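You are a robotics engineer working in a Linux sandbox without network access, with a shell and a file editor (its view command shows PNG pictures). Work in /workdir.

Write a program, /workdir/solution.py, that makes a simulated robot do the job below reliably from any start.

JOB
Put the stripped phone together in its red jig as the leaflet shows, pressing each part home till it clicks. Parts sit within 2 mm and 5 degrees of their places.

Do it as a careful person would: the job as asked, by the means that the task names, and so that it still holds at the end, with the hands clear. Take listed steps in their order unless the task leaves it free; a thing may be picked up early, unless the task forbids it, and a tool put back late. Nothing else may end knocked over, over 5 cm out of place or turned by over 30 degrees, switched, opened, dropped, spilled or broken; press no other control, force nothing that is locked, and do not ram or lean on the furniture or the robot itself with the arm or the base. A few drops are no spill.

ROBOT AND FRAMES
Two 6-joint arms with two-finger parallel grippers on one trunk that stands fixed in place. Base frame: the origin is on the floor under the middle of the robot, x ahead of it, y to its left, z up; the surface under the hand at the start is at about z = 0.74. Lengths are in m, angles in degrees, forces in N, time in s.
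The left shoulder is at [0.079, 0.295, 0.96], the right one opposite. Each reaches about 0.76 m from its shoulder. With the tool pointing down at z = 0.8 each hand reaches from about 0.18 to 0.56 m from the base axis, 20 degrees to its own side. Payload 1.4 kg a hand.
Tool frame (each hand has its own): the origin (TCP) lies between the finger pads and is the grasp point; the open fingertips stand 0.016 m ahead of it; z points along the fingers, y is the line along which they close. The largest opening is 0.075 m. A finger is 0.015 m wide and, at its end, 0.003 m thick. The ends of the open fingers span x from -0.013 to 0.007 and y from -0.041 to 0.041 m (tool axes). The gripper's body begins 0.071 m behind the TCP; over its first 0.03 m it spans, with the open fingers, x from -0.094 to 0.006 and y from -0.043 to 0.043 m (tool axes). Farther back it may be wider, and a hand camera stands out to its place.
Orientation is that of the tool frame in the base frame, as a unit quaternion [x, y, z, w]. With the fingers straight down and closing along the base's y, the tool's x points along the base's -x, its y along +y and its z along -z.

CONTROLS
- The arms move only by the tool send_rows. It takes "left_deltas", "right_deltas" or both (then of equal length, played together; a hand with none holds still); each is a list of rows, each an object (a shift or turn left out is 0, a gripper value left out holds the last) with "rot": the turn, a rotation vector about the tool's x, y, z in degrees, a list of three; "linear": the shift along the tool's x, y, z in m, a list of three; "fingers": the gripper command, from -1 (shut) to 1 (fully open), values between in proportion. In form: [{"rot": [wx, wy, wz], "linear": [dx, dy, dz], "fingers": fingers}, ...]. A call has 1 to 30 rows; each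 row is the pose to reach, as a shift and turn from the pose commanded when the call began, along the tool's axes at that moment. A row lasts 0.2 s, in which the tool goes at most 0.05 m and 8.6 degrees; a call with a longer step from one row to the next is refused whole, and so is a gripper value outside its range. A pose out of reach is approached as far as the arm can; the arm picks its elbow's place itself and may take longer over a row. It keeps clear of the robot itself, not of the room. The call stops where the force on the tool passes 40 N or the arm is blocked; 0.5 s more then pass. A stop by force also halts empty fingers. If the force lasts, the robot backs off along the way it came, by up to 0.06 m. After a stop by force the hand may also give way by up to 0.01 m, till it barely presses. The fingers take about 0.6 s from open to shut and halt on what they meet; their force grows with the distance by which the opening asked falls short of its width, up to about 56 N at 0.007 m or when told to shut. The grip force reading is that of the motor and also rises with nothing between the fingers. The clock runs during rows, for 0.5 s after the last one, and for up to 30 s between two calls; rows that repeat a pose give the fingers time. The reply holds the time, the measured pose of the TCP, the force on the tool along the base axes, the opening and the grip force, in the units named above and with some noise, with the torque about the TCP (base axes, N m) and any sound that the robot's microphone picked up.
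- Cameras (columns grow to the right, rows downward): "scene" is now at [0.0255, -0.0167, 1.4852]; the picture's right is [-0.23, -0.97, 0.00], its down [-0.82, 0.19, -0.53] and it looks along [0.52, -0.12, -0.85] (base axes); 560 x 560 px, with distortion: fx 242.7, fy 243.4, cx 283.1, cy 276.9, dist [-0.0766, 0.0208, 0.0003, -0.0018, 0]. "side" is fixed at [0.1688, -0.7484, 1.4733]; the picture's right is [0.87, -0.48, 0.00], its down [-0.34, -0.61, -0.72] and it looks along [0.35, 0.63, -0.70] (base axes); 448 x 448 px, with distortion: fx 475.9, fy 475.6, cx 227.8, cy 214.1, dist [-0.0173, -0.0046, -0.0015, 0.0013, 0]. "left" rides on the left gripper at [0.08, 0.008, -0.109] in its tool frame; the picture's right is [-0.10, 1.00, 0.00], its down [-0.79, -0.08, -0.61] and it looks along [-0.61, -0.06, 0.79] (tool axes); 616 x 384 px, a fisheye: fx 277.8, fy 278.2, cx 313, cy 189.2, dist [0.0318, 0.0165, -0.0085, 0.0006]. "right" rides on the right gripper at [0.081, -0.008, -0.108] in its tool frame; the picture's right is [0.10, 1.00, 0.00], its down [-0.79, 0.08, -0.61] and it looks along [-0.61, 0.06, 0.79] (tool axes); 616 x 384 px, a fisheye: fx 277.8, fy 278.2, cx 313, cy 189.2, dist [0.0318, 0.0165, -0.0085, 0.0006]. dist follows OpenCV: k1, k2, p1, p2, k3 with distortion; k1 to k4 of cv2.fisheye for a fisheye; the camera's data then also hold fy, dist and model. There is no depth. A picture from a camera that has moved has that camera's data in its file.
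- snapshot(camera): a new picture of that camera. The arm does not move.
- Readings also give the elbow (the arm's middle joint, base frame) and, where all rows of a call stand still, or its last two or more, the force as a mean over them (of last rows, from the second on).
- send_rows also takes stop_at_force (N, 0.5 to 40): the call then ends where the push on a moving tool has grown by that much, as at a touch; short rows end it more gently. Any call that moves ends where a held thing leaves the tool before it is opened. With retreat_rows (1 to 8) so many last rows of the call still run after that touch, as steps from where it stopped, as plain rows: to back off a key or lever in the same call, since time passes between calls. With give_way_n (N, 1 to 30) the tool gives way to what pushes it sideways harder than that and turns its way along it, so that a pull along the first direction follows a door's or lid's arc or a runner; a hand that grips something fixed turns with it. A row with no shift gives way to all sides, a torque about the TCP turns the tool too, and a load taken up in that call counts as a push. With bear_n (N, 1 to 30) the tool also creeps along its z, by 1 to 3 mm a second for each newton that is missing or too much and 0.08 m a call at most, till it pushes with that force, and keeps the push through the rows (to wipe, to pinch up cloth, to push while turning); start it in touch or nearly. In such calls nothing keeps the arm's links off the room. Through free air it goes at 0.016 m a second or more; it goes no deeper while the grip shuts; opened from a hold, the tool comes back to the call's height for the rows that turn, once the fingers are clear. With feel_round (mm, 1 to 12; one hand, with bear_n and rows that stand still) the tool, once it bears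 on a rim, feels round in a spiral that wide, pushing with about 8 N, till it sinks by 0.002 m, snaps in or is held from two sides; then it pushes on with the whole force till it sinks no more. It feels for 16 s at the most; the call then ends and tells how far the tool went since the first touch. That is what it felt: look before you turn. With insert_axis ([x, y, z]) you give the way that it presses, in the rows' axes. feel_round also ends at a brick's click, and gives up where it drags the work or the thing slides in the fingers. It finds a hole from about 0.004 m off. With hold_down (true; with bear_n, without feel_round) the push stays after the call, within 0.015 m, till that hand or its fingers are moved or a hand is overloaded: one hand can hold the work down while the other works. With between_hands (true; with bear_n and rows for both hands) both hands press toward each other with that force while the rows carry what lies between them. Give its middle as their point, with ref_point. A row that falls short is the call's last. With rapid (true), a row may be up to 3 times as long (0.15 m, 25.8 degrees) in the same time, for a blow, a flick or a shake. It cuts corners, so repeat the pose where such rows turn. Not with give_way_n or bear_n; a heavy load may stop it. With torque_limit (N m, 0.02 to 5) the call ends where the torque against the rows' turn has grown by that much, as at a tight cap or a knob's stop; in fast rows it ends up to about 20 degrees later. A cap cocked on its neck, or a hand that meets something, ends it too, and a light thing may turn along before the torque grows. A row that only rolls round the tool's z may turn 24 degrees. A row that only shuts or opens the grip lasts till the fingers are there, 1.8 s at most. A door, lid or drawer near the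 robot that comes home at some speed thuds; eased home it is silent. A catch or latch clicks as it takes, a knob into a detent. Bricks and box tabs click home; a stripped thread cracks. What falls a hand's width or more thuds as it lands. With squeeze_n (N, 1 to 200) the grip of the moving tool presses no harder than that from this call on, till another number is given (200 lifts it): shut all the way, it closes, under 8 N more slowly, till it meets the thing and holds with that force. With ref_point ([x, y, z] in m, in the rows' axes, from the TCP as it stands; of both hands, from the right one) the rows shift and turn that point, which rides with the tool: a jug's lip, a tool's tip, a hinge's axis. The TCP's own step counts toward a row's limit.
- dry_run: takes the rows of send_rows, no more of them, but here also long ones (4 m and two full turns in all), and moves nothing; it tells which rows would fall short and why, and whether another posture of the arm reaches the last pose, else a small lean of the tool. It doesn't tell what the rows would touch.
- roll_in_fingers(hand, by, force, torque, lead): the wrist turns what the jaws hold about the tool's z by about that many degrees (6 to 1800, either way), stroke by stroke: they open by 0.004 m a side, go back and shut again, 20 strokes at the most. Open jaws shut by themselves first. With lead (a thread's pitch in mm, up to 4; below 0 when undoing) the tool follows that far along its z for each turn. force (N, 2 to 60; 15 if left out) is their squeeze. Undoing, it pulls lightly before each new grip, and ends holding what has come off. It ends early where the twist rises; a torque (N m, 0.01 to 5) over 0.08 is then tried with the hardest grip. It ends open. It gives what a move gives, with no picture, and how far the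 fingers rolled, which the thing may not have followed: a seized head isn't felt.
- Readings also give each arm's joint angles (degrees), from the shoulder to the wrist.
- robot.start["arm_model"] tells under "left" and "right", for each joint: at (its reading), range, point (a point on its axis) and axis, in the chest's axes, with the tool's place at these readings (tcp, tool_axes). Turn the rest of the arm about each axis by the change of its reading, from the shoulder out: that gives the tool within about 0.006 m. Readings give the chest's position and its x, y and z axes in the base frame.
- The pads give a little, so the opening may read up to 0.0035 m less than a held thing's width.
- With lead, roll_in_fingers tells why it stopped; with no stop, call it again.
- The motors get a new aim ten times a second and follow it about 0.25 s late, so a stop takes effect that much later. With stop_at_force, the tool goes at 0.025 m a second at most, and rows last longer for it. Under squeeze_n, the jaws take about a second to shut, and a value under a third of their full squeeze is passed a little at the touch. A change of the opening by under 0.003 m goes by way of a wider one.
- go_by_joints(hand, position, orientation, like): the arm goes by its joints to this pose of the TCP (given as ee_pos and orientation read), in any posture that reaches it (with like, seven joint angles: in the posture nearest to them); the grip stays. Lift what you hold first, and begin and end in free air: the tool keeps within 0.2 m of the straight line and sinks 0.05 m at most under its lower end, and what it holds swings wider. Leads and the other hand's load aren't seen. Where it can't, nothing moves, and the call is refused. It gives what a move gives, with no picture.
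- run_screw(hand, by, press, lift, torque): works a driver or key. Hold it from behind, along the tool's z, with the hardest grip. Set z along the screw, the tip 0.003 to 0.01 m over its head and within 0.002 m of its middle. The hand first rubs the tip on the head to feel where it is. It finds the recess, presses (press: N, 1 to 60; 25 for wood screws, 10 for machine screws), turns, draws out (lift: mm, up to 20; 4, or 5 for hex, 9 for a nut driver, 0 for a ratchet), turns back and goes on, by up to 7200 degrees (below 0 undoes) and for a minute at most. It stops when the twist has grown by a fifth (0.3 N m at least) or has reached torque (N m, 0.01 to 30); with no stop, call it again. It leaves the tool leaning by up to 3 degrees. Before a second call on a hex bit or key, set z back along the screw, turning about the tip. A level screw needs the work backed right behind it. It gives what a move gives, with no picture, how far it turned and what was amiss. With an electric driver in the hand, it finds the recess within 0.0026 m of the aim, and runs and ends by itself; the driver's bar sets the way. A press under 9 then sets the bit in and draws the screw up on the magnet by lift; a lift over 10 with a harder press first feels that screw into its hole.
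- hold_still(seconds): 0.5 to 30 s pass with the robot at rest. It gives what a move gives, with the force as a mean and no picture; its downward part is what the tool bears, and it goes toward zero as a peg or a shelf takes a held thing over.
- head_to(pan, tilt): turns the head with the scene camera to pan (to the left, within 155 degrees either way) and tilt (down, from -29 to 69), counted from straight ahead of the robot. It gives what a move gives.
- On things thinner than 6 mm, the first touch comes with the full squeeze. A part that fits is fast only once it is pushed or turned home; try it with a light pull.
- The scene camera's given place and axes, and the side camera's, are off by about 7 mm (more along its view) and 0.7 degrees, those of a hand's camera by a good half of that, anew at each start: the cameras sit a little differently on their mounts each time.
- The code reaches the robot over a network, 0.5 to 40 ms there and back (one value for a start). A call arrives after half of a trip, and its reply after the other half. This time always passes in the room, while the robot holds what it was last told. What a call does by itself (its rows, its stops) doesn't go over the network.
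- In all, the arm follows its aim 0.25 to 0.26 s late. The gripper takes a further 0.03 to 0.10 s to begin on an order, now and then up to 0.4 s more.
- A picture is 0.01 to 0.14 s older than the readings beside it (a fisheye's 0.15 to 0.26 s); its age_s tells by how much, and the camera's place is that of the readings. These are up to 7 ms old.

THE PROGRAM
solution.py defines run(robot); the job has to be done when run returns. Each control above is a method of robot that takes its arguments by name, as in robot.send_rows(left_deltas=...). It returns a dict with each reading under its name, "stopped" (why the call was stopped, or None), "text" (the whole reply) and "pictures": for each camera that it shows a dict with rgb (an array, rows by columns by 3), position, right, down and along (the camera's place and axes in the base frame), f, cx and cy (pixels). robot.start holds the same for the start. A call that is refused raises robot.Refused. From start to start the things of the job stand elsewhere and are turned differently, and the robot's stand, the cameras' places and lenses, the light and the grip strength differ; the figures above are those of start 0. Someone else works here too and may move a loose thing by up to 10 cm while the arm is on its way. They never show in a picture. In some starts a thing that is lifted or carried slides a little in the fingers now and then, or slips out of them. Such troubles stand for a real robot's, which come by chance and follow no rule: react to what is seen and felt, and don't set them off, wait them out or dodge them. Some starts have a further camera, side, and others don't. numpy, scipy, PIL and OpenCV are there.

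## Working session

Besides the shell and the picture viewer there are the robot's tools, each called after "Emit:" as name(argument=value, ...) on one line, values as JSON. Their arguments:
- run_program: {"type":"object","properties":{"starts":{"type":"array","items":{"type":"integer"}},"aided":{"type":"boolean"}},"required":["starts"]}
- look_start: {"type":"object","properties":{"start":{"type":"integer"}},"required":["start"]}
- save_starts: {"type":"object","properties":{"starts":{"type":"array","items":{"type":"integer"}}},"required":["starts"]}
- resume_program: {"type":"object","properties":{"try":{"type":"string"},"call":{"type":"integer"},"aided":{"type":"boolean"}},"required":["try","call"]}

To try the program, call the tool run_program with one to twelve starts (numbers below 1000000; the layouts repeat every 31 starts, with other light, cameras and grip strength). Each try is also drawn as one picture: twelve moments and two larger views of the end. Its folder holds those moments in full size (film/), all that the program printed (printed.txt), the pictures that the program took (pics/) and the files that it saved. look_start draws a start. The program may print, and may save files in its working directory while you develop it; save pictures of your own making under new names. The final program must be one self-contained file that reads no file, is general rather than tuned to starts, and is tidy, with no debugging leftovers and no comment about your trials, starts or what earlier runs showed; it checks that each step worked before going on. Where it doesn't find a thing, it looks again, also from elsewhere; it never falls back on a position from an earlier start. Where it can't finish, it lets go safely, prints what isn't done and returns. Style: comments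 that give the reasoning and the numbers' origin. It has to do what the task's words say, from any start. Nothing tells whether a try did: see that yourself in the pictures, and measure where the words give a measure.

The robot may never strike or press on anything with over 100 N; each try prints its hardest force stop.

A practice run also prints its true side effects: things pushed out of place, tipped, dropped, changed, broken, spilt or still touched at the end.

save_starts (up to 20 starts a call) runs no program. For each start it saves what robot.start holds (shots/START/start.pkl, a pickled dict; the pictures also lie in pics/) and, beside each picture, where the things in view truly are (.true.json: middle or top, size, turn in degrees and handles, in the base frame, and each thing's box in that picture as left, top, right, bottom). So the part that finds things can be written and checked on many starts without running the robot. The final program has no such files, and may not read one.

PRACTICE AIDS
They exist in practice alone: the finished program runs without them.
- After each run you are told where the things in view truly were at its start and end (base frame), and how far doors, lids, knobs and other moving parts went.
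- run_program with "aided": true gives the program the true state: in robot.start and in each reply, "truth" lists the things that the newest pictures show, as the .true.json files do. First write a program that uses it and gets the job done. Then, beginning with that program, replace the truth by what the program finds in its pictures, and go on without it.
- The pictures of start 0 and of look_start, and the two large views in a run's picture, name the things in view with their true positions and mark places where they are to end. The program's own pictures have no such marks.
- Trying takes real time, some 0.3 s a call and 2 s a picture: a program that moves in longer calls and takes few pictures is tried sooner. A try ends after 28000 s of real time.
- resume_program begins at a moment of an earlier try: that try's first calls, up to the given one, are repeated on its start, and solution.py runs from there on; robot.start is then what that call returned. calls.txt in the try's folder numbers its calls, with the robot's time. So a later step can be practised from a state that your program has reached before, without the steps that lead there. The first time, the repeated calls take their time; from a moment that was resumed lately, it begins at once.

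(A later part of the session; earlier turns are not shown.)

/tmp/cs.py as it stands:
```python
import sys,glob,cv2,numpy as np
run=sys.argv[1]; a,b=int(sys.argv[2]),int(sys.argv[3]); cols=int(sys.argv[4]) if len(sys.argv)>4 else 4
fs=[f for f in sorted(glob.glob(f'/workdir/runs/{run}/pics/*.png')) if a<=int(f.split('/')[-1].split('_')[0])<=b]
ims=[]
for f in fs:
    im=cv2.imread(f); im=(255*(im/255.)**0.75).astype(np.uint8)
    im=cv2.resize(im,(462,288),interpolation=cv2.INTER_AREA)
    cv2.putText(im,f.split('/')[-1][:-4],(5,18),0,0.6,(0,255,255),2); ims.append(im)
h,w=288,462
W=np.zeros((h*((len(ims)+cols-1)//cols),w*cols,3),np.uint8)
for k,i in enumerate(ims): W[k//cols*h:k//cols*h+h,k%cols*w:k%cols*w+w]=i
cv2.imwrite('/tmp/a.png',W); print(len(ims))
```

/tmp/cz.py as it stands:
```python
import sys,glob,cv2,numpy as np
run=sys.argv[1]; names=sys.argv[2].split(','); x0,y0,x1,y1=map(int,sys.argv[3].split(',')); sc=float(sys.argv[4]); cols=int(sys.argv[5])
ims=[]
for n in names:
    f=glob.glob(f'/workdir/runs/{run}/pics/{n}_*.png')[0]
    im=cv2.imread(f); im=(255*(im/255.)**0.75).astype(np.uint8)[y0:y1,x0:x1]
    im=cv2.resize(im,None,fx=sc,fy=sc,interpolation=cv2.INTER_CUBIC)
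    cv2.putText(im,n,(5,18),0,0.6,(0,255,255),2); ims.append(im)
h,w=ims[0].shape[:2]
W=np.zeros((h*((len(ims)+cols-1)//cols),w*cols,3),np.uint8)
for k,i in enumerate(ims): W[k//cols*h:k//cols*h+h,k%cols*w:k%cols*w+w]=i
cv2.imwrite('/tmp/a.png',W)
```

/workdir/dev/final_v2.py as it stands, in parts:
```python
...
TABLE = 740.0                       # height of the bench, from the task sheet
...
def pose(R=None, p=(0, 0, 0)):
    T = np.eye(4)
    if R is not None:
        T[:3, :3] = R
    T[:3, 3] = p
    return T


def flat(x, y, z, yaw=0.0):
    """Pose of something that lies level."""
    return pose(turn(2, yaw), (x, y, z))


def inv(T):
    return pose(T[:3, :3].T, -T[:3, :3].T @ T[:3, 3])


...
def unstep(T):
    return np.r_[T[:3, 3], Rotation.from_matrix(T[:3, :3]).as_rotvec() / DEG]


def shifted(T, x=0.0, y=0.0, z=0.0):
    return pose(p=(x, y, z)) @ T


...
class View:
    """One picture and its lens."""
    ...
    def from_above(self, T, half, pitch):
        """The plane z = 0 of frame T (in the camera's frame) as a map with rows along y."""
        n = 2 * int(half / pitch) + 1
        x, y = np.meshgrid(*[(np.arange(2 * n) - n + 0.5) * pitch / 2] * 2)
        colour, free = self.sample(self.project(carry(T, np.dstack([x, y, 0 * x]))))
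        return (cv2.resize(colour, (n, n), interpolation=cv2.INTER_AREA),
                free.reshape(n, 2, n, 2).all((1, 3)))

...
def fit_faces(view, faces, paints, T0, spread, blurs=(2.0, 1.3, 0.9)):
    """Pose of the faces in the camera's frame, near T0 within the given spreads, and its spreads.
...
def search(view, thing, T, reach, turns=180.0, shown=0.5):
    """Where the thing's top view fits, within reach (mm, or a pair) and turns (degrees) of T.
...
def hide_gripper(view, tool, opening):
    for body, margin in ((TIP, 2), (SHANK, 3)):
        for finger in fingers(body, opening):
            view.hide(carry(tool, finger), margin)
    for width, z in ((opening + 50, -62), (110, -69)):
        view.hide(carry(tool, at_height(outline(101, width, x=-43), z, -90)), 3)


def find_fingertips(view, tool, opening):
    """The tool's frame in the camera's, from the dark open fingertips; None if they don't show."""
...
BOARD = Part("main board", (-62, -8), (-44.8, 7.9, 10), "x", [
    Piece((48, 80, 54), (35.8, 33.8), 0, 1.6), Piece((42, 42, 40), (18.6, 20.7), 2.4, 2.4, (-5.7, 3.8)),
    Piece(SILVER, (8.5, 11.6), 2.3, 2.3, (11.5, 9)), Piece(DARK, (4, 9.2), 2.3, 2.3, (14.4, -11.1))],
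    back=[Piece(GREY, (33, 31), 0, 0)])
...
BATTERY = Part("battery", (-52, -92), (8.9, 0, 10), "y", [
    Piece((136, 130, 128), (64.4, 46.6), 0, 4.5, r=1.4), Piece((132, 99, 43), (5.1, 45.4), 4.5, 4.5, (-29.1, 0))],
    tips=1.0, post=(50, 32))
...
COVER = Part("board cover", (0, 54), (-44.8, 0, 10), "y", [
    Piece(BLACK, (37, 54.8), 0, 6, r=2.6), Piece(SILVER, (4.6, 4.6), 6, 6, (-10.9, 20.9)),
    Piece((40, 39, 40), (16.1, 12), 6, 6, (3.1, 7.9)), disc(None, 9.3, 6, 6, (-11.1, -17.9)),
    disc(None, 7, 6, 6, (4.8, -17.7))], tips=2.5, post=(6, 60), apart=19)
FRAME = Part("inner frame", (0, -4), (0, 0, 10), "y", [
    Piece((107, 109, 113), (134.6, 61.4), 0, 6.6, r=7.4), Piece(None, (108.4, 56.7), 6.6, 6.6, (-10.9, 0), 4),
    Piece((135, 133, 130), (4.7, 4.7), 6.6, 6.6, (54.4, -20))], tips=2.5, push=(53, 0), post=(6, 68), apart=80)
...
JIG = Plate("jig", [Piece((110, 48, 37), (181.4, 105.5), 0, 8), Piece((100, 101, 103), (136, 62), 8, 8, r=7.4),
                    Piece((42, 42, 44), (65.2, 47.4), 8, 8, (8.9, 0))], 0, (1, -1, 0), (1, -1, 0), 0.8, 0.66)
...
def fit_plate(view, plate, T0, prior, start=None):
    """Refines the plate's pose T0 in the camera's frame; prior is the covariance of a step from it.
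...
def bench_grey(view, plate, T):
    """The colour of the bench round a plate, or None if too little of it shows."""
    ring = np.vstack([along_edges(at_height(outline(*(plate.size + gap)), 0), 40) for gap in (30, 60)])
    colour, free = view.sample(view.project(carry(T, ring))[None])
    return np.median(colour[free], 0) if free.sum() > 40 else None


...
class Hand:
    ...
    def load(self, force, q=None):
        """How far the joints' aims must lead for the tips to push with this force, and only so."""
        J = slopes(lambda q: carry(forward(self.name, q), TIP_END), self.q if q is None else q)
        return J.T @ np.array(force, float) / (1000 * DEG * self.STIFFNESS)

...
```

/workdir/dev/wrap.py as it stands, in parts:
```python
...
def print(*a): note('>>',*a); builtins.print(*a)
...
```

View /tmp/a.png

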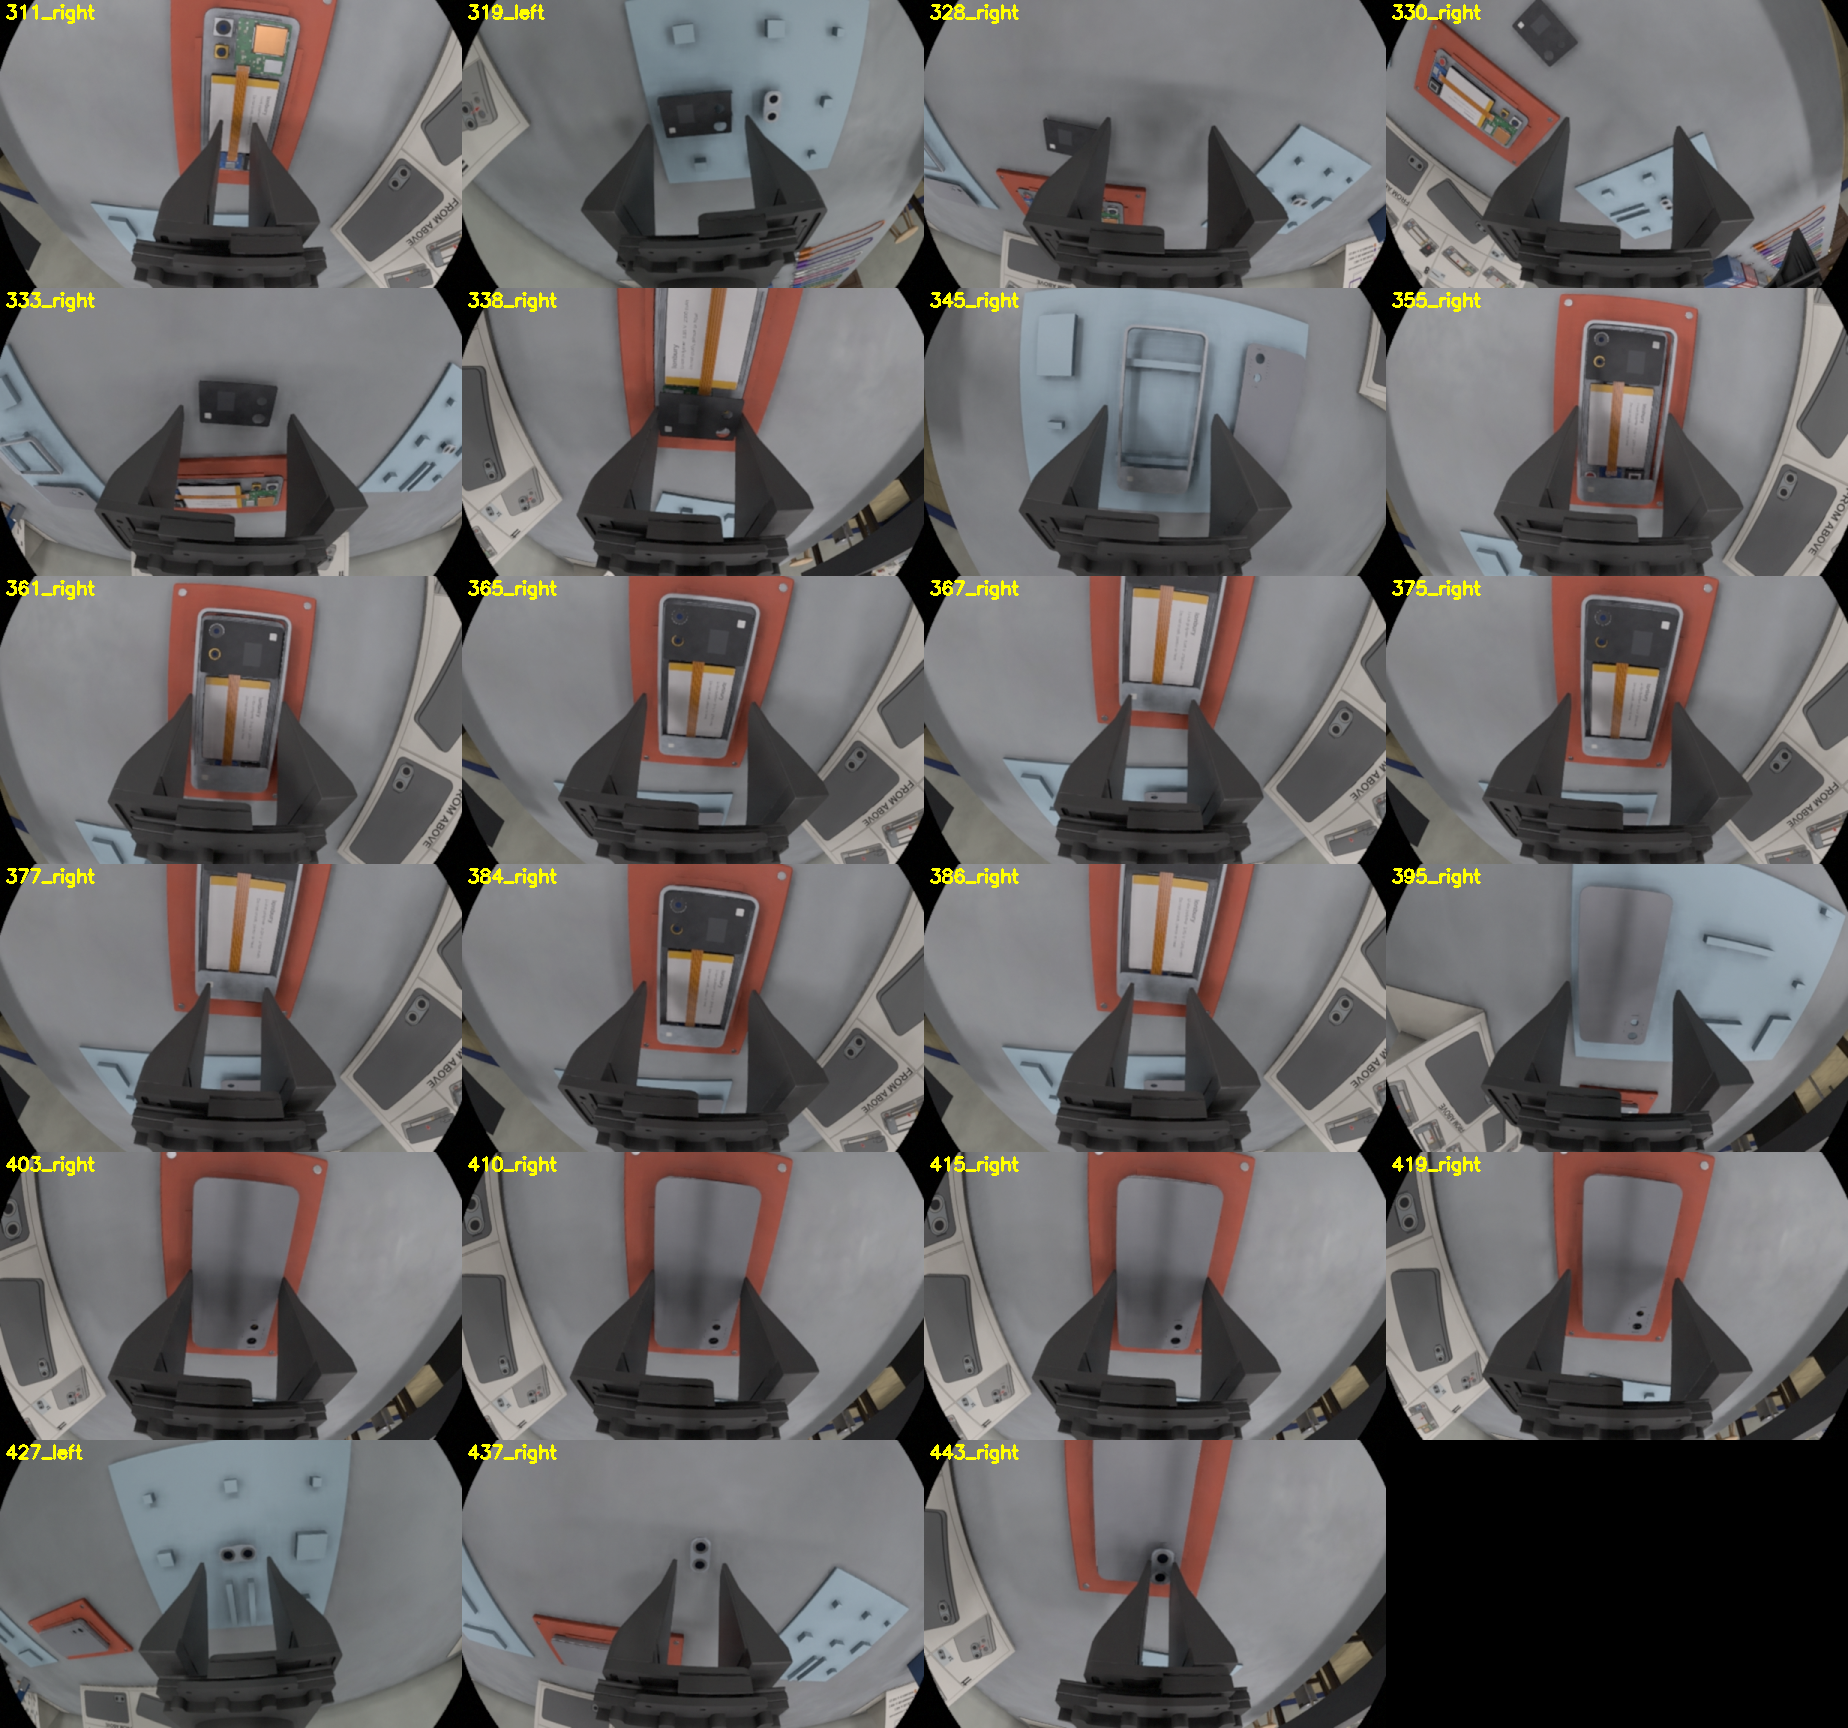

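```bash
cd /workdir; for r in runs/029_* runs/037_* runs/026_* runs/025_*; do echo $r $(grep -h "isn't there\|left the tool" $r/printed.txt | sed -e 's/Setback: the //' -e "s/ isn't there.//" -e 's/.*left the tool.*/SLIP/' | head -8| tr '\n' ','); done; for r in runs/037_* runs/026_* runs/025_*; do grep -B1 -A4 "^ *spot" $r/notes.txt | grep "locate\|spot\|stage" | paste - - - | grep "cover" | sed -e 's/  */ /g' -e 's/\([0-9]\.[0-9]\)[0-9]*/\1/g' | cut -c1-190; done
```

```text
runs/029_start62 main camera,
runs/029_start63 SLIP,SLIP,
runs/029_start65
runs/029_start66 SLIP,
runs/029_start67
runs/029_start70
runs/029_start72
runs/029_start73 main camera,
runs/029_start75 SLIP,
runs/029_start78 SLIP,
runs/029_start79 main camera,
runs/029_start80
runs/037_start110 SLIP,
runs/037_start64 SLIP,SLIP,
runs/037_start76
runs/037_start82
runs/037_start83
runs/037_start84
runs/037_start85
runs/037_start87
runs/037_start88 main camera,
runs/037_start91 SLIP,
runs/026_start33 main board,SLIP,
runs/026_start37 SLIP,charging board,charging board,charging board,charging board,charging board,charging board,charging board,
runs/026_start38 copper shield,
runs/026_start40
runs/026_start43
runs/026_start45 SLIP,
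runs/026_start46
runs/026_start56 vibration motor,
runs/026_start58
runs/026_start61 SLIP,
runs/025_start0
runs/025_start12
runs/025_start14
runs/025_start19
runs/025_start2
runs/025_start24
runs/025_start25
runs/025_start28
runs/025_start4
runs/025_start9
 spot [340. -75.] -14.9 73.2	 stage board cover [339.9 -76.3 740. ] -15.0 Grip(0, -24, 0)	 locate board cover 0.7 [-1.6 2.4 0. ]
 spot [370. -50.] -180.0 78.4	 stage board cover [369.9 -50.4 740. ] -179.9 Grip(180, 0, 0)	 locate board cover 0.7 [ 6.4 -4.0 -0. ]
 spot [370. -75.] -45.0 58.6	 stage board cover [370.7 -75.3 740. ] -45.0 Grip(0, -24, 0)	 locate board cover 0.8 [0.8 3.2 0. ]
 spot [370. -75.] -180.0 79.7	 stage board cover [369.7 -74.6 740. ] 179.9 Grip(180, 16, 0)	 locate board cover 0.7 [ 0. -4.0 0. ]
 spot [370. -75.] -150.0 78.4	 stage board cover [369.3 -74.7 740. ] -150.2 Grip(180, 20, 0)	 locate board cover 0.7 [-0.8 -0.8 0. ]
 spot [340. -75.] -150.0 79.0	 stage board cover [339.7 -75.7 740. ] -150.1 Grip(180, 0, 0)	 locate board cover 0.6 [ 2.4 -4.0 2.0]
 spot [340. -75.] -150.0 78.8	 stage board cover [340.1 -76.4 740. ] -150.0 Grip(180, 0, 0)	 locate board cover 0.7 [-0. -8.8 -0. ]
 spot [370. -75.] -45.0 76.2	 stage board cover [370.3 -76.1 740. ] -44.9 Grip(0, -24, 0)	 locate board cover 0.7 [-4.0 0. 0. ]
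 spot [370. -75.] -135.0 78.0	 stage board cover [370. -76.1 740. ] -135.0 Grip(180, 20, 0)	 locate board cover 0.6 [-1.6 -1.6 -0. ]
 spot [340. -75.] -150.0 78.8	 stage board cover [341.0 -76.9 740. ] -150.1 Grip(180, 0, 0)	 locate board cover 0.6 [-1.6 -5.6 -0. ]
 spot [370. -50.] -180.0 78.4 Grip(180, 0, 0)	 stage board cover [370.3 -50.5 740. ] 179.8 Grip(180, 0, 0)	 locate board cover 0.6 [ 5.6 -4.0 0. ]
 spot [370. -75.] -150.0 78.2 Grip(180, 4, 0)	 stage board cover [369.9 -75.9 740. ] -150.0 Grip(180, 4, 0)	 locate board cover 0.7 [2.4 0.8 0. ]
 spot [310. -75.] -135.0 75.9 Grip(180, 0, 0)	 stage board cover [310.9 -73.9 740. ] -134.9 Grip(180, 0, 0)	 locate board cover 0.7 [-0. 2.4 0. ]
 spot [340. -75.] -180.0 80.6 Grip(180, 0, 0)	 stage board cover [340.3 -76.0 740. ] -179.9 Grip(180, 0, 0)	 locate board cover 0.7 [-0. 0. 0.]
 spot [340. -75.] -180.0 79.3 Grip(180, 0, 0)	 stage board cover [340.4 -75.1 740. ] 179.9 Grip(180, 0, 0)	 locate board cover 0.7 [ 1.6 -4.8 0. ]
 spot [370. -75.] -45.0 76.2 Grip(0, -24, 0)	 stage board cover [369.5 -75.3 740. ] -45.0 Grip(0, -24, 0)	 locate board cover 0.8 [-3.2 -0.8 0. ]
 spot [340. -75.] -150.0 78.2 Grip(180, 0, 0)	 stage board cover [340.7 -76.4 740. ] -150.0 Grip(180, 0, 0)	 locate board cover 0.6 [ 2.4 -2.4 0. ]
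 spot [340. -75.] -150.0 78.8 Grip(180, 0, 0)	 stage board cover [340.2 -76.7 740. ] -149.8 Grip(180, 0, 0)	 locate board cover 0.6 [ 4.8 -2.4 -0. ]
 spot [310. -75.] -180.0 79.8 Grip(180, 0, 0)	 stage board cover [310.7 -76.0 740. ] 179.9 Grip(180, 0, 0)	 locate board cover 0.8 [2.4 4.8 0. ]
 spot [ 310. -100.] -135.0 77.8 Grip(180, 0, 0)	 stage board cover [310.7 -98.8 740. ] -134.9 Grip(180, 0, 0)	 locate board cover 0.8 [-0.8 -4.0 2.0]
 stage board cover [340.7 -76.1 740. ] -179.9 Grip(180, 0, 0)	 locate board cover 0.8 [-2.4 -4.0 0. ]	 spot [310. -75.] 135.0 69.0 Grip(180, -4, 0)
 stage board cover [370.2 -75.1 740. ] -60.0 Grip(0, -24, 0)	 locate board cover 0.8 [-2.4 4.0 -0. ]	 spot [ 370. -100.] -29.9 76.6 Grip(0, -24, 0)
 stage board cover [ 371.0 -100.0 740. ] -30.1 Grip(0, -24, 0)	 locate board cover 0.8 [-0.8 0.8 -0. ]	 spot [ 340. -175.] 0.0 77.5 Grip(0, -24, -10)
 spot [340. -75.] -180.0 80.4 Grip(180, 0, 0)	 stage board cover [340.0 -77.1 740. ] 179.9 Grip(180, 0, 0)	 locate board cover 0.1 [4.8 3.2 4.0]
 stage board cover [370.2 -75.6 740. ] -134.9 Grip(180, 0, 0)	 locate board cover 0.8 [ 4.0 -4.0 0. ]	 spot [370. -75.] -90.0 78.9 Grip(90, 0, 0)
 stage board cover [339.7 -75.2 740. ] -179.9 Grip(180, 0, 0)	 locate board cover 0.8 [-8.0 -4.8 4.0]	 spot [ 310. -150.] -180.0 74.0 Grip(180, -4, 0)
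 locate battery 0.8 [-2.9 2.9 -0. ]	 spot [370. -25.] -45.0 75.6 Grip(0, -24, 0)	 stage board cover [370.6 -25.7 740. ] -45.1 Grip(0, -24, 0)
 locate board cover 0.8 [-6.4 -2.4 0. ]	 spot [370. -75.] -90.0 78.4 Grip(90, 20, 0)	 stage lens bezel [370.8 -76.0 740. ] -90.0 Grip(90, 20, 0)
 stage board cover [339.9 -76.4 740. ] 179.8 Grip(180, 0, 0)	 locate board cover 0.8 [ 0.8 -1.6 0. ]	 spot [340. -75.] -90.0 80.4 Grip(90, 0, 0)
 spot [370. -50.] -90.0 80.6 Grip(90, 0, 0)	 spot [340. -75.] -180.0 80.2 Grip(180, 0, 0)	 stage board cover [339.9 -76.7 740. ] -179.9 Grip(180, 0, 0)
 locate board cover 0.8 [ 0.8 -1.6 0. ]	 spot [ 310. -150.] -180.0 79.8 Grip(180, 0, 0)	 stage inner frame [ 312.5 -148.7 740. ] 179.9 Grip(180, 0, 0)
 locate flex strip 0.5 [3.0 0. 0. ]	 spot [310. -75.] -135.0 75.8 Grip(180, 0, 0)	 stage board cover [309.6 -72.6 740. ] -135.1 Grip(180, 0, 0)
 locate board cover 0.8 [1.6 0.8 0. ]	 spot [ 340. -150.] -90.0 80.3 Grip(90, 0, 0)	 stage lens bezel [ 340.5 -148.7 740. ] -90.0 Grip(90, 0, 0)
```

```bash
cd /workdir; python3 /tmp/cz.py 039_start131 311,365,375,384 220,0,440,280 3.6 2; sed -n '/^36[0-9] /,/^395 /p' runs/039_start131/calls.txt | tr '\n' ';'; echo; sed -n '/^419 /,$p' runs/039_start131/calls.txt | tr '\n' ';'; cat dev/e12.py | head -60
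```

```text
360 878.9 s send_rows;361 879.8 s send_rows;362 879.9 s snapshot;363 882.6 s send_rows;364 884.9 s send_rows;365 887.3 s send_rows;366 888.2 s send_rows;367 888.2 s snapshot;368 889.8 s send_rows;369 890.7 s send_rows;370 893.5 s send_rows;371 893.5 s snapshot;372 896.4 s send_rows;373 899.3 s send_rows;374 900.2 s send_rows;375 901.5 s send_rows;376 906.9 s send_rows;377 912.8 s send_rows;378 912.8 s snapshot;379 915.5 s send_rows;380 917.9 s send_rows;381 918.8 s send_rows;382 921.9 s send_rows;383 928.7 s send_rows;384 929.6 s send_rows;385 930.5 s send_rows;386 936.5 s send_rows;387 941.8 s send_rows;388 941.8 s snapshot;389 945.1 s send_rows;390 947.0 s send_rows;391 953.6 s send_rows;392 954.5 s send_rows;393 954.6 s snapshot;394 957.1 s send_rows;395 959.4 s send_rows;
419 999.9 s send_rows;420 1000.8 s send_rows;421 1001.8 s send_rows;422 1002.7 s send_rows;423 1003.8 s send_rows;424 1006.8 s send_rows;425 1006.8 s snapshot;426 1009.3 s send_rows;427 1012.2 s send_rows;428 1013.2 s send_rows;429 1014.1 s send_rows;430 1015.2 s send_rows;431 1020.7 s send_rows;432 1027.3 s send_rows;433 1028.0 s send_rows;434 1028.0 s snapshot;435 1030.5 s send_rows;436 1031.4 s send_rows;437 1034.1 s send_rows;438 1037.1 s send_rows;439 1038.0 s send_rows;440 1039.3 s send_rows;441 1042.5 s send_rows;442 1042.5 s snapshot;443 1047.7 s send_rows;class Enough(Exception): pass
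def main(robot):
    fit=Job.fit
    def f(self,part):
        if part is SPEAKER or robot.n>330: raise Enough()
        return fit(self,part)
    Job.fit=f
    try: final_run(robot)
    except Enough: pass
```

View /tmp/a.png

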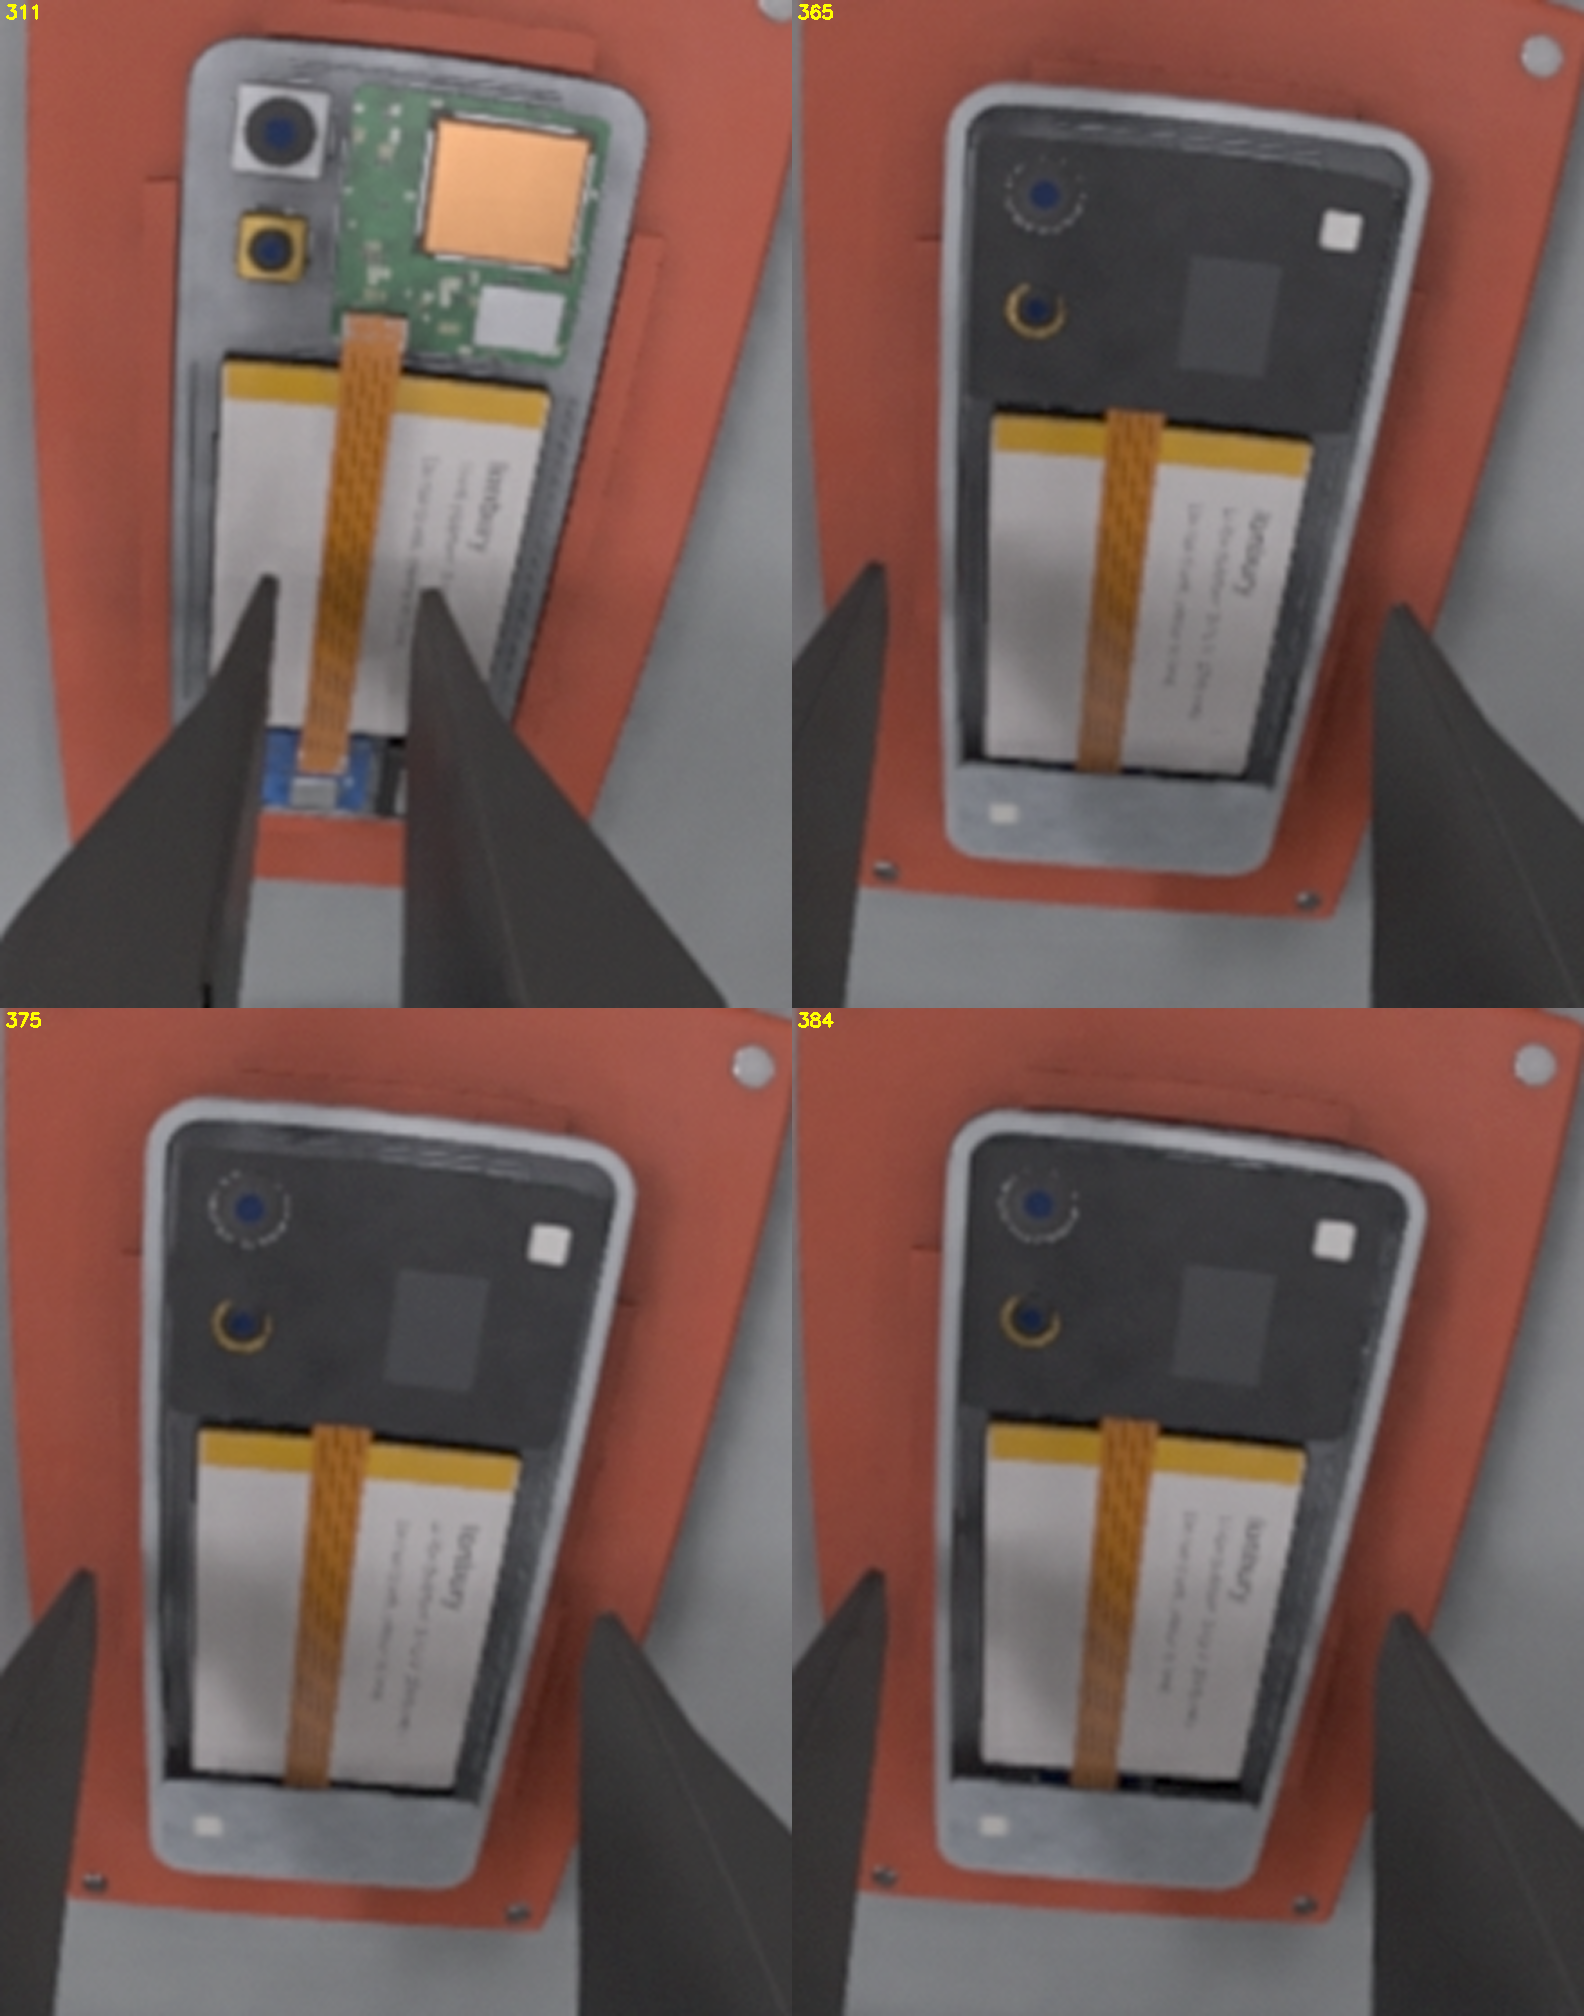

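```bash
cd /workdir; export OMP_NUM_THREADS=1 OPENBLAS_NUM_THREADS=1; cat > dev/w1.py <<'E'
import json,glob,sys
exec(open('/workdir/dev/final_v2.py').read()); np.set_printoptions(precision=2,suppress=True)
def pic(run,n):
    f=glob.glob(f'/workdir/runs/{run}/pics/{n}_*.json')[0]; d=json.load(open(f)); d['rgb']=cv2.imread(f[:-4]+'png')[...,::-1].copy(); return d
def jigfit(view,xy):
    T=inv(view.told)@flat(*xy,TABLE,-90)
    colour,free=view.from_above(inv(view.told)@flat(400,-150,TABLE),170,5); view.grey=np.median(colour[free],0)
    prior=np.diag(np.square([12,12,8,3,3,4]))
    fits=[fit_plate(view,JIG,T,prior,T@flat(x,y,0)) for x in(-16,0,16) for y in (-16,0,16)]
    f=max(filter(None,fits),key=lambda f:f[2]); f=fit_plate(view,JIG,f[0],prior) or f
    g=bench_grey(view,JIG,f[0]); view.grey=view.grey if g is None else g
    return f[0]
def incam(run):
    v=View(pic(run,'000_right'[:3]+'_r'[:0]) if 0 else {**json.load(open(f'/workdir/runs/{run}/pics/000_right.json')),'rgb':cv2.imread(f'/workdir/runs/{run}/pics/000_right.png')[...,::-1].copy()})
    C=pose(np.array([[0.10,1.0,0],[-0.79,0.08,-0.61],[-0.61,0.06,0.79]]).T,(81,-8,-108)); u,s,vt=np.linalg.svd(C[:3,:3]); C[:3,:3]=u@vt
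    f=find_fingertips(v,inv(C),75); return inv(C) if f is None else f
if __name__=='__main__':
  run='039_start131'; ic=incam(run)
  for n in (311,365,375,384):
    v=View(pic(run,n)); hide_gripper(v,ic,73 if n>311 else 20); J=jigfit(v,(528,-140))
    for p in (FRAME,COVER,BATTERY) if n>311 else (BATTERY,BOARD):
        S=J@shifted(p.seat,z=2*(p is FRAME)); T,sc=next(search(v,p,S,4,4))
        T=fit_faces(v,p.faces,p.paints,T,[2,2,.1,.2,.2,4])[0]; print(n,p.name,round(sc,2),unstep(inv(S)@T))
E
python3 dev/w1.py; grep -n snapshot runs/039_start131/calls.txt | sed -n '60,75p' | tr '\n' ';'; echo; sed -n '/^32[0-9] /,/^355 /p' runs/039_start131/calls.txt | tr '\n' ';'; python3 /tmp/cs.py 039_start131 443 480 3
```

```text
311 battery 0.46 [ 1.55 -0.21 -0.23 -0.1  -0.5  -0.17]
311 main board 0.1 [ 1.95  0.13 -0.06 -0.05  0.07  0.21]
365 inner frame 0.77 [-1.01  0.08 -0.12 -0.04 -0.01  0.06]
365 board cover 0.63 [ 1.58 -0.29  0.26  0.08 -0.11 -0.51]
365 battery 0.57 [ 1.33 -0.22  0.11  0.05 -0.28  0.21]
375 inner frame 0.74 [-0.69 -0.48 -0.17  0.09  0.06  0.08]
375 board cover 0.63 [ 2.09 -0.05  0.16  0.17 -0.06  0.5 ]
375 battery 0.57 [ 1.52 -0.25 -0.01 -0.06 -0.45  0.04]
384 inner frame 0.75 [ 1.61 -0.07 -0.23  0.    0.07 -1.11]
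384 board cover 0.67 [ 1.04 -0.34  0.21  0.2   0.37 -1.53]
384 battery 0.59 [ 1.44 -0.25  0.12  0.09 -0.57  0.15]
293:293 743.9 s snapshot;300:300 760.4 s snapshot;309:309 781.7 s snapshot;315:315 793.1 s snapshot;319:319 799.1 s snapshot;321:321 802.6 s snapshot;328:328 812.6 s snapshot;330:330 816.4 s snapshot;337:337 826.3 s snapshot;339:339 830.4 s snapshot;348:348 850.1 s snapshot;355:355 866.8 s snapshot;362:362 879.9 s snapshot;367:367 888.2 s snapshot;371:371 893.5 s snapshot;378:378 912.8 s snapshot;
320 802.6 s send_rows;321 802.6 s snapshot;322 805.6 s send_rows;323 806.6 s send_rows;324 807.5 s send_rows;325 808.4 s send_rows;326 809.6 s send_rows;327 812.6 s send_rows;328 812.6 s snapshot;329 816.4 s send_rows;330 816.4 s snapshot;331 819.4 s send_rows;332 820.3 s send_rows;333 821.2 s send_rows;334 822.2 s send_rows;335 823.3 s send_rows;336 826.3 s send_rows;337 826.3 s snapshot;338 830.4 s send_rows;339 830.4 s snapshot;340 833.4 s send_rows;341 834.3 s send_rows;342 835.2 s send_rows;343 836.2 s send_rows;344 837.1 s send_rows;345 838.5 s send_rows;346 845.5 s send_rows;347 850.0 s send_rows;348 850.1 s snapshot;349 853.2 s send_rows;350 855.6 s send_rows;351 857.9 s send_rows;352 858.9 s send_rows;353 861.8 s send_rows;354 866.8 s send_rows;355 866.8 s snapshot;6
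```

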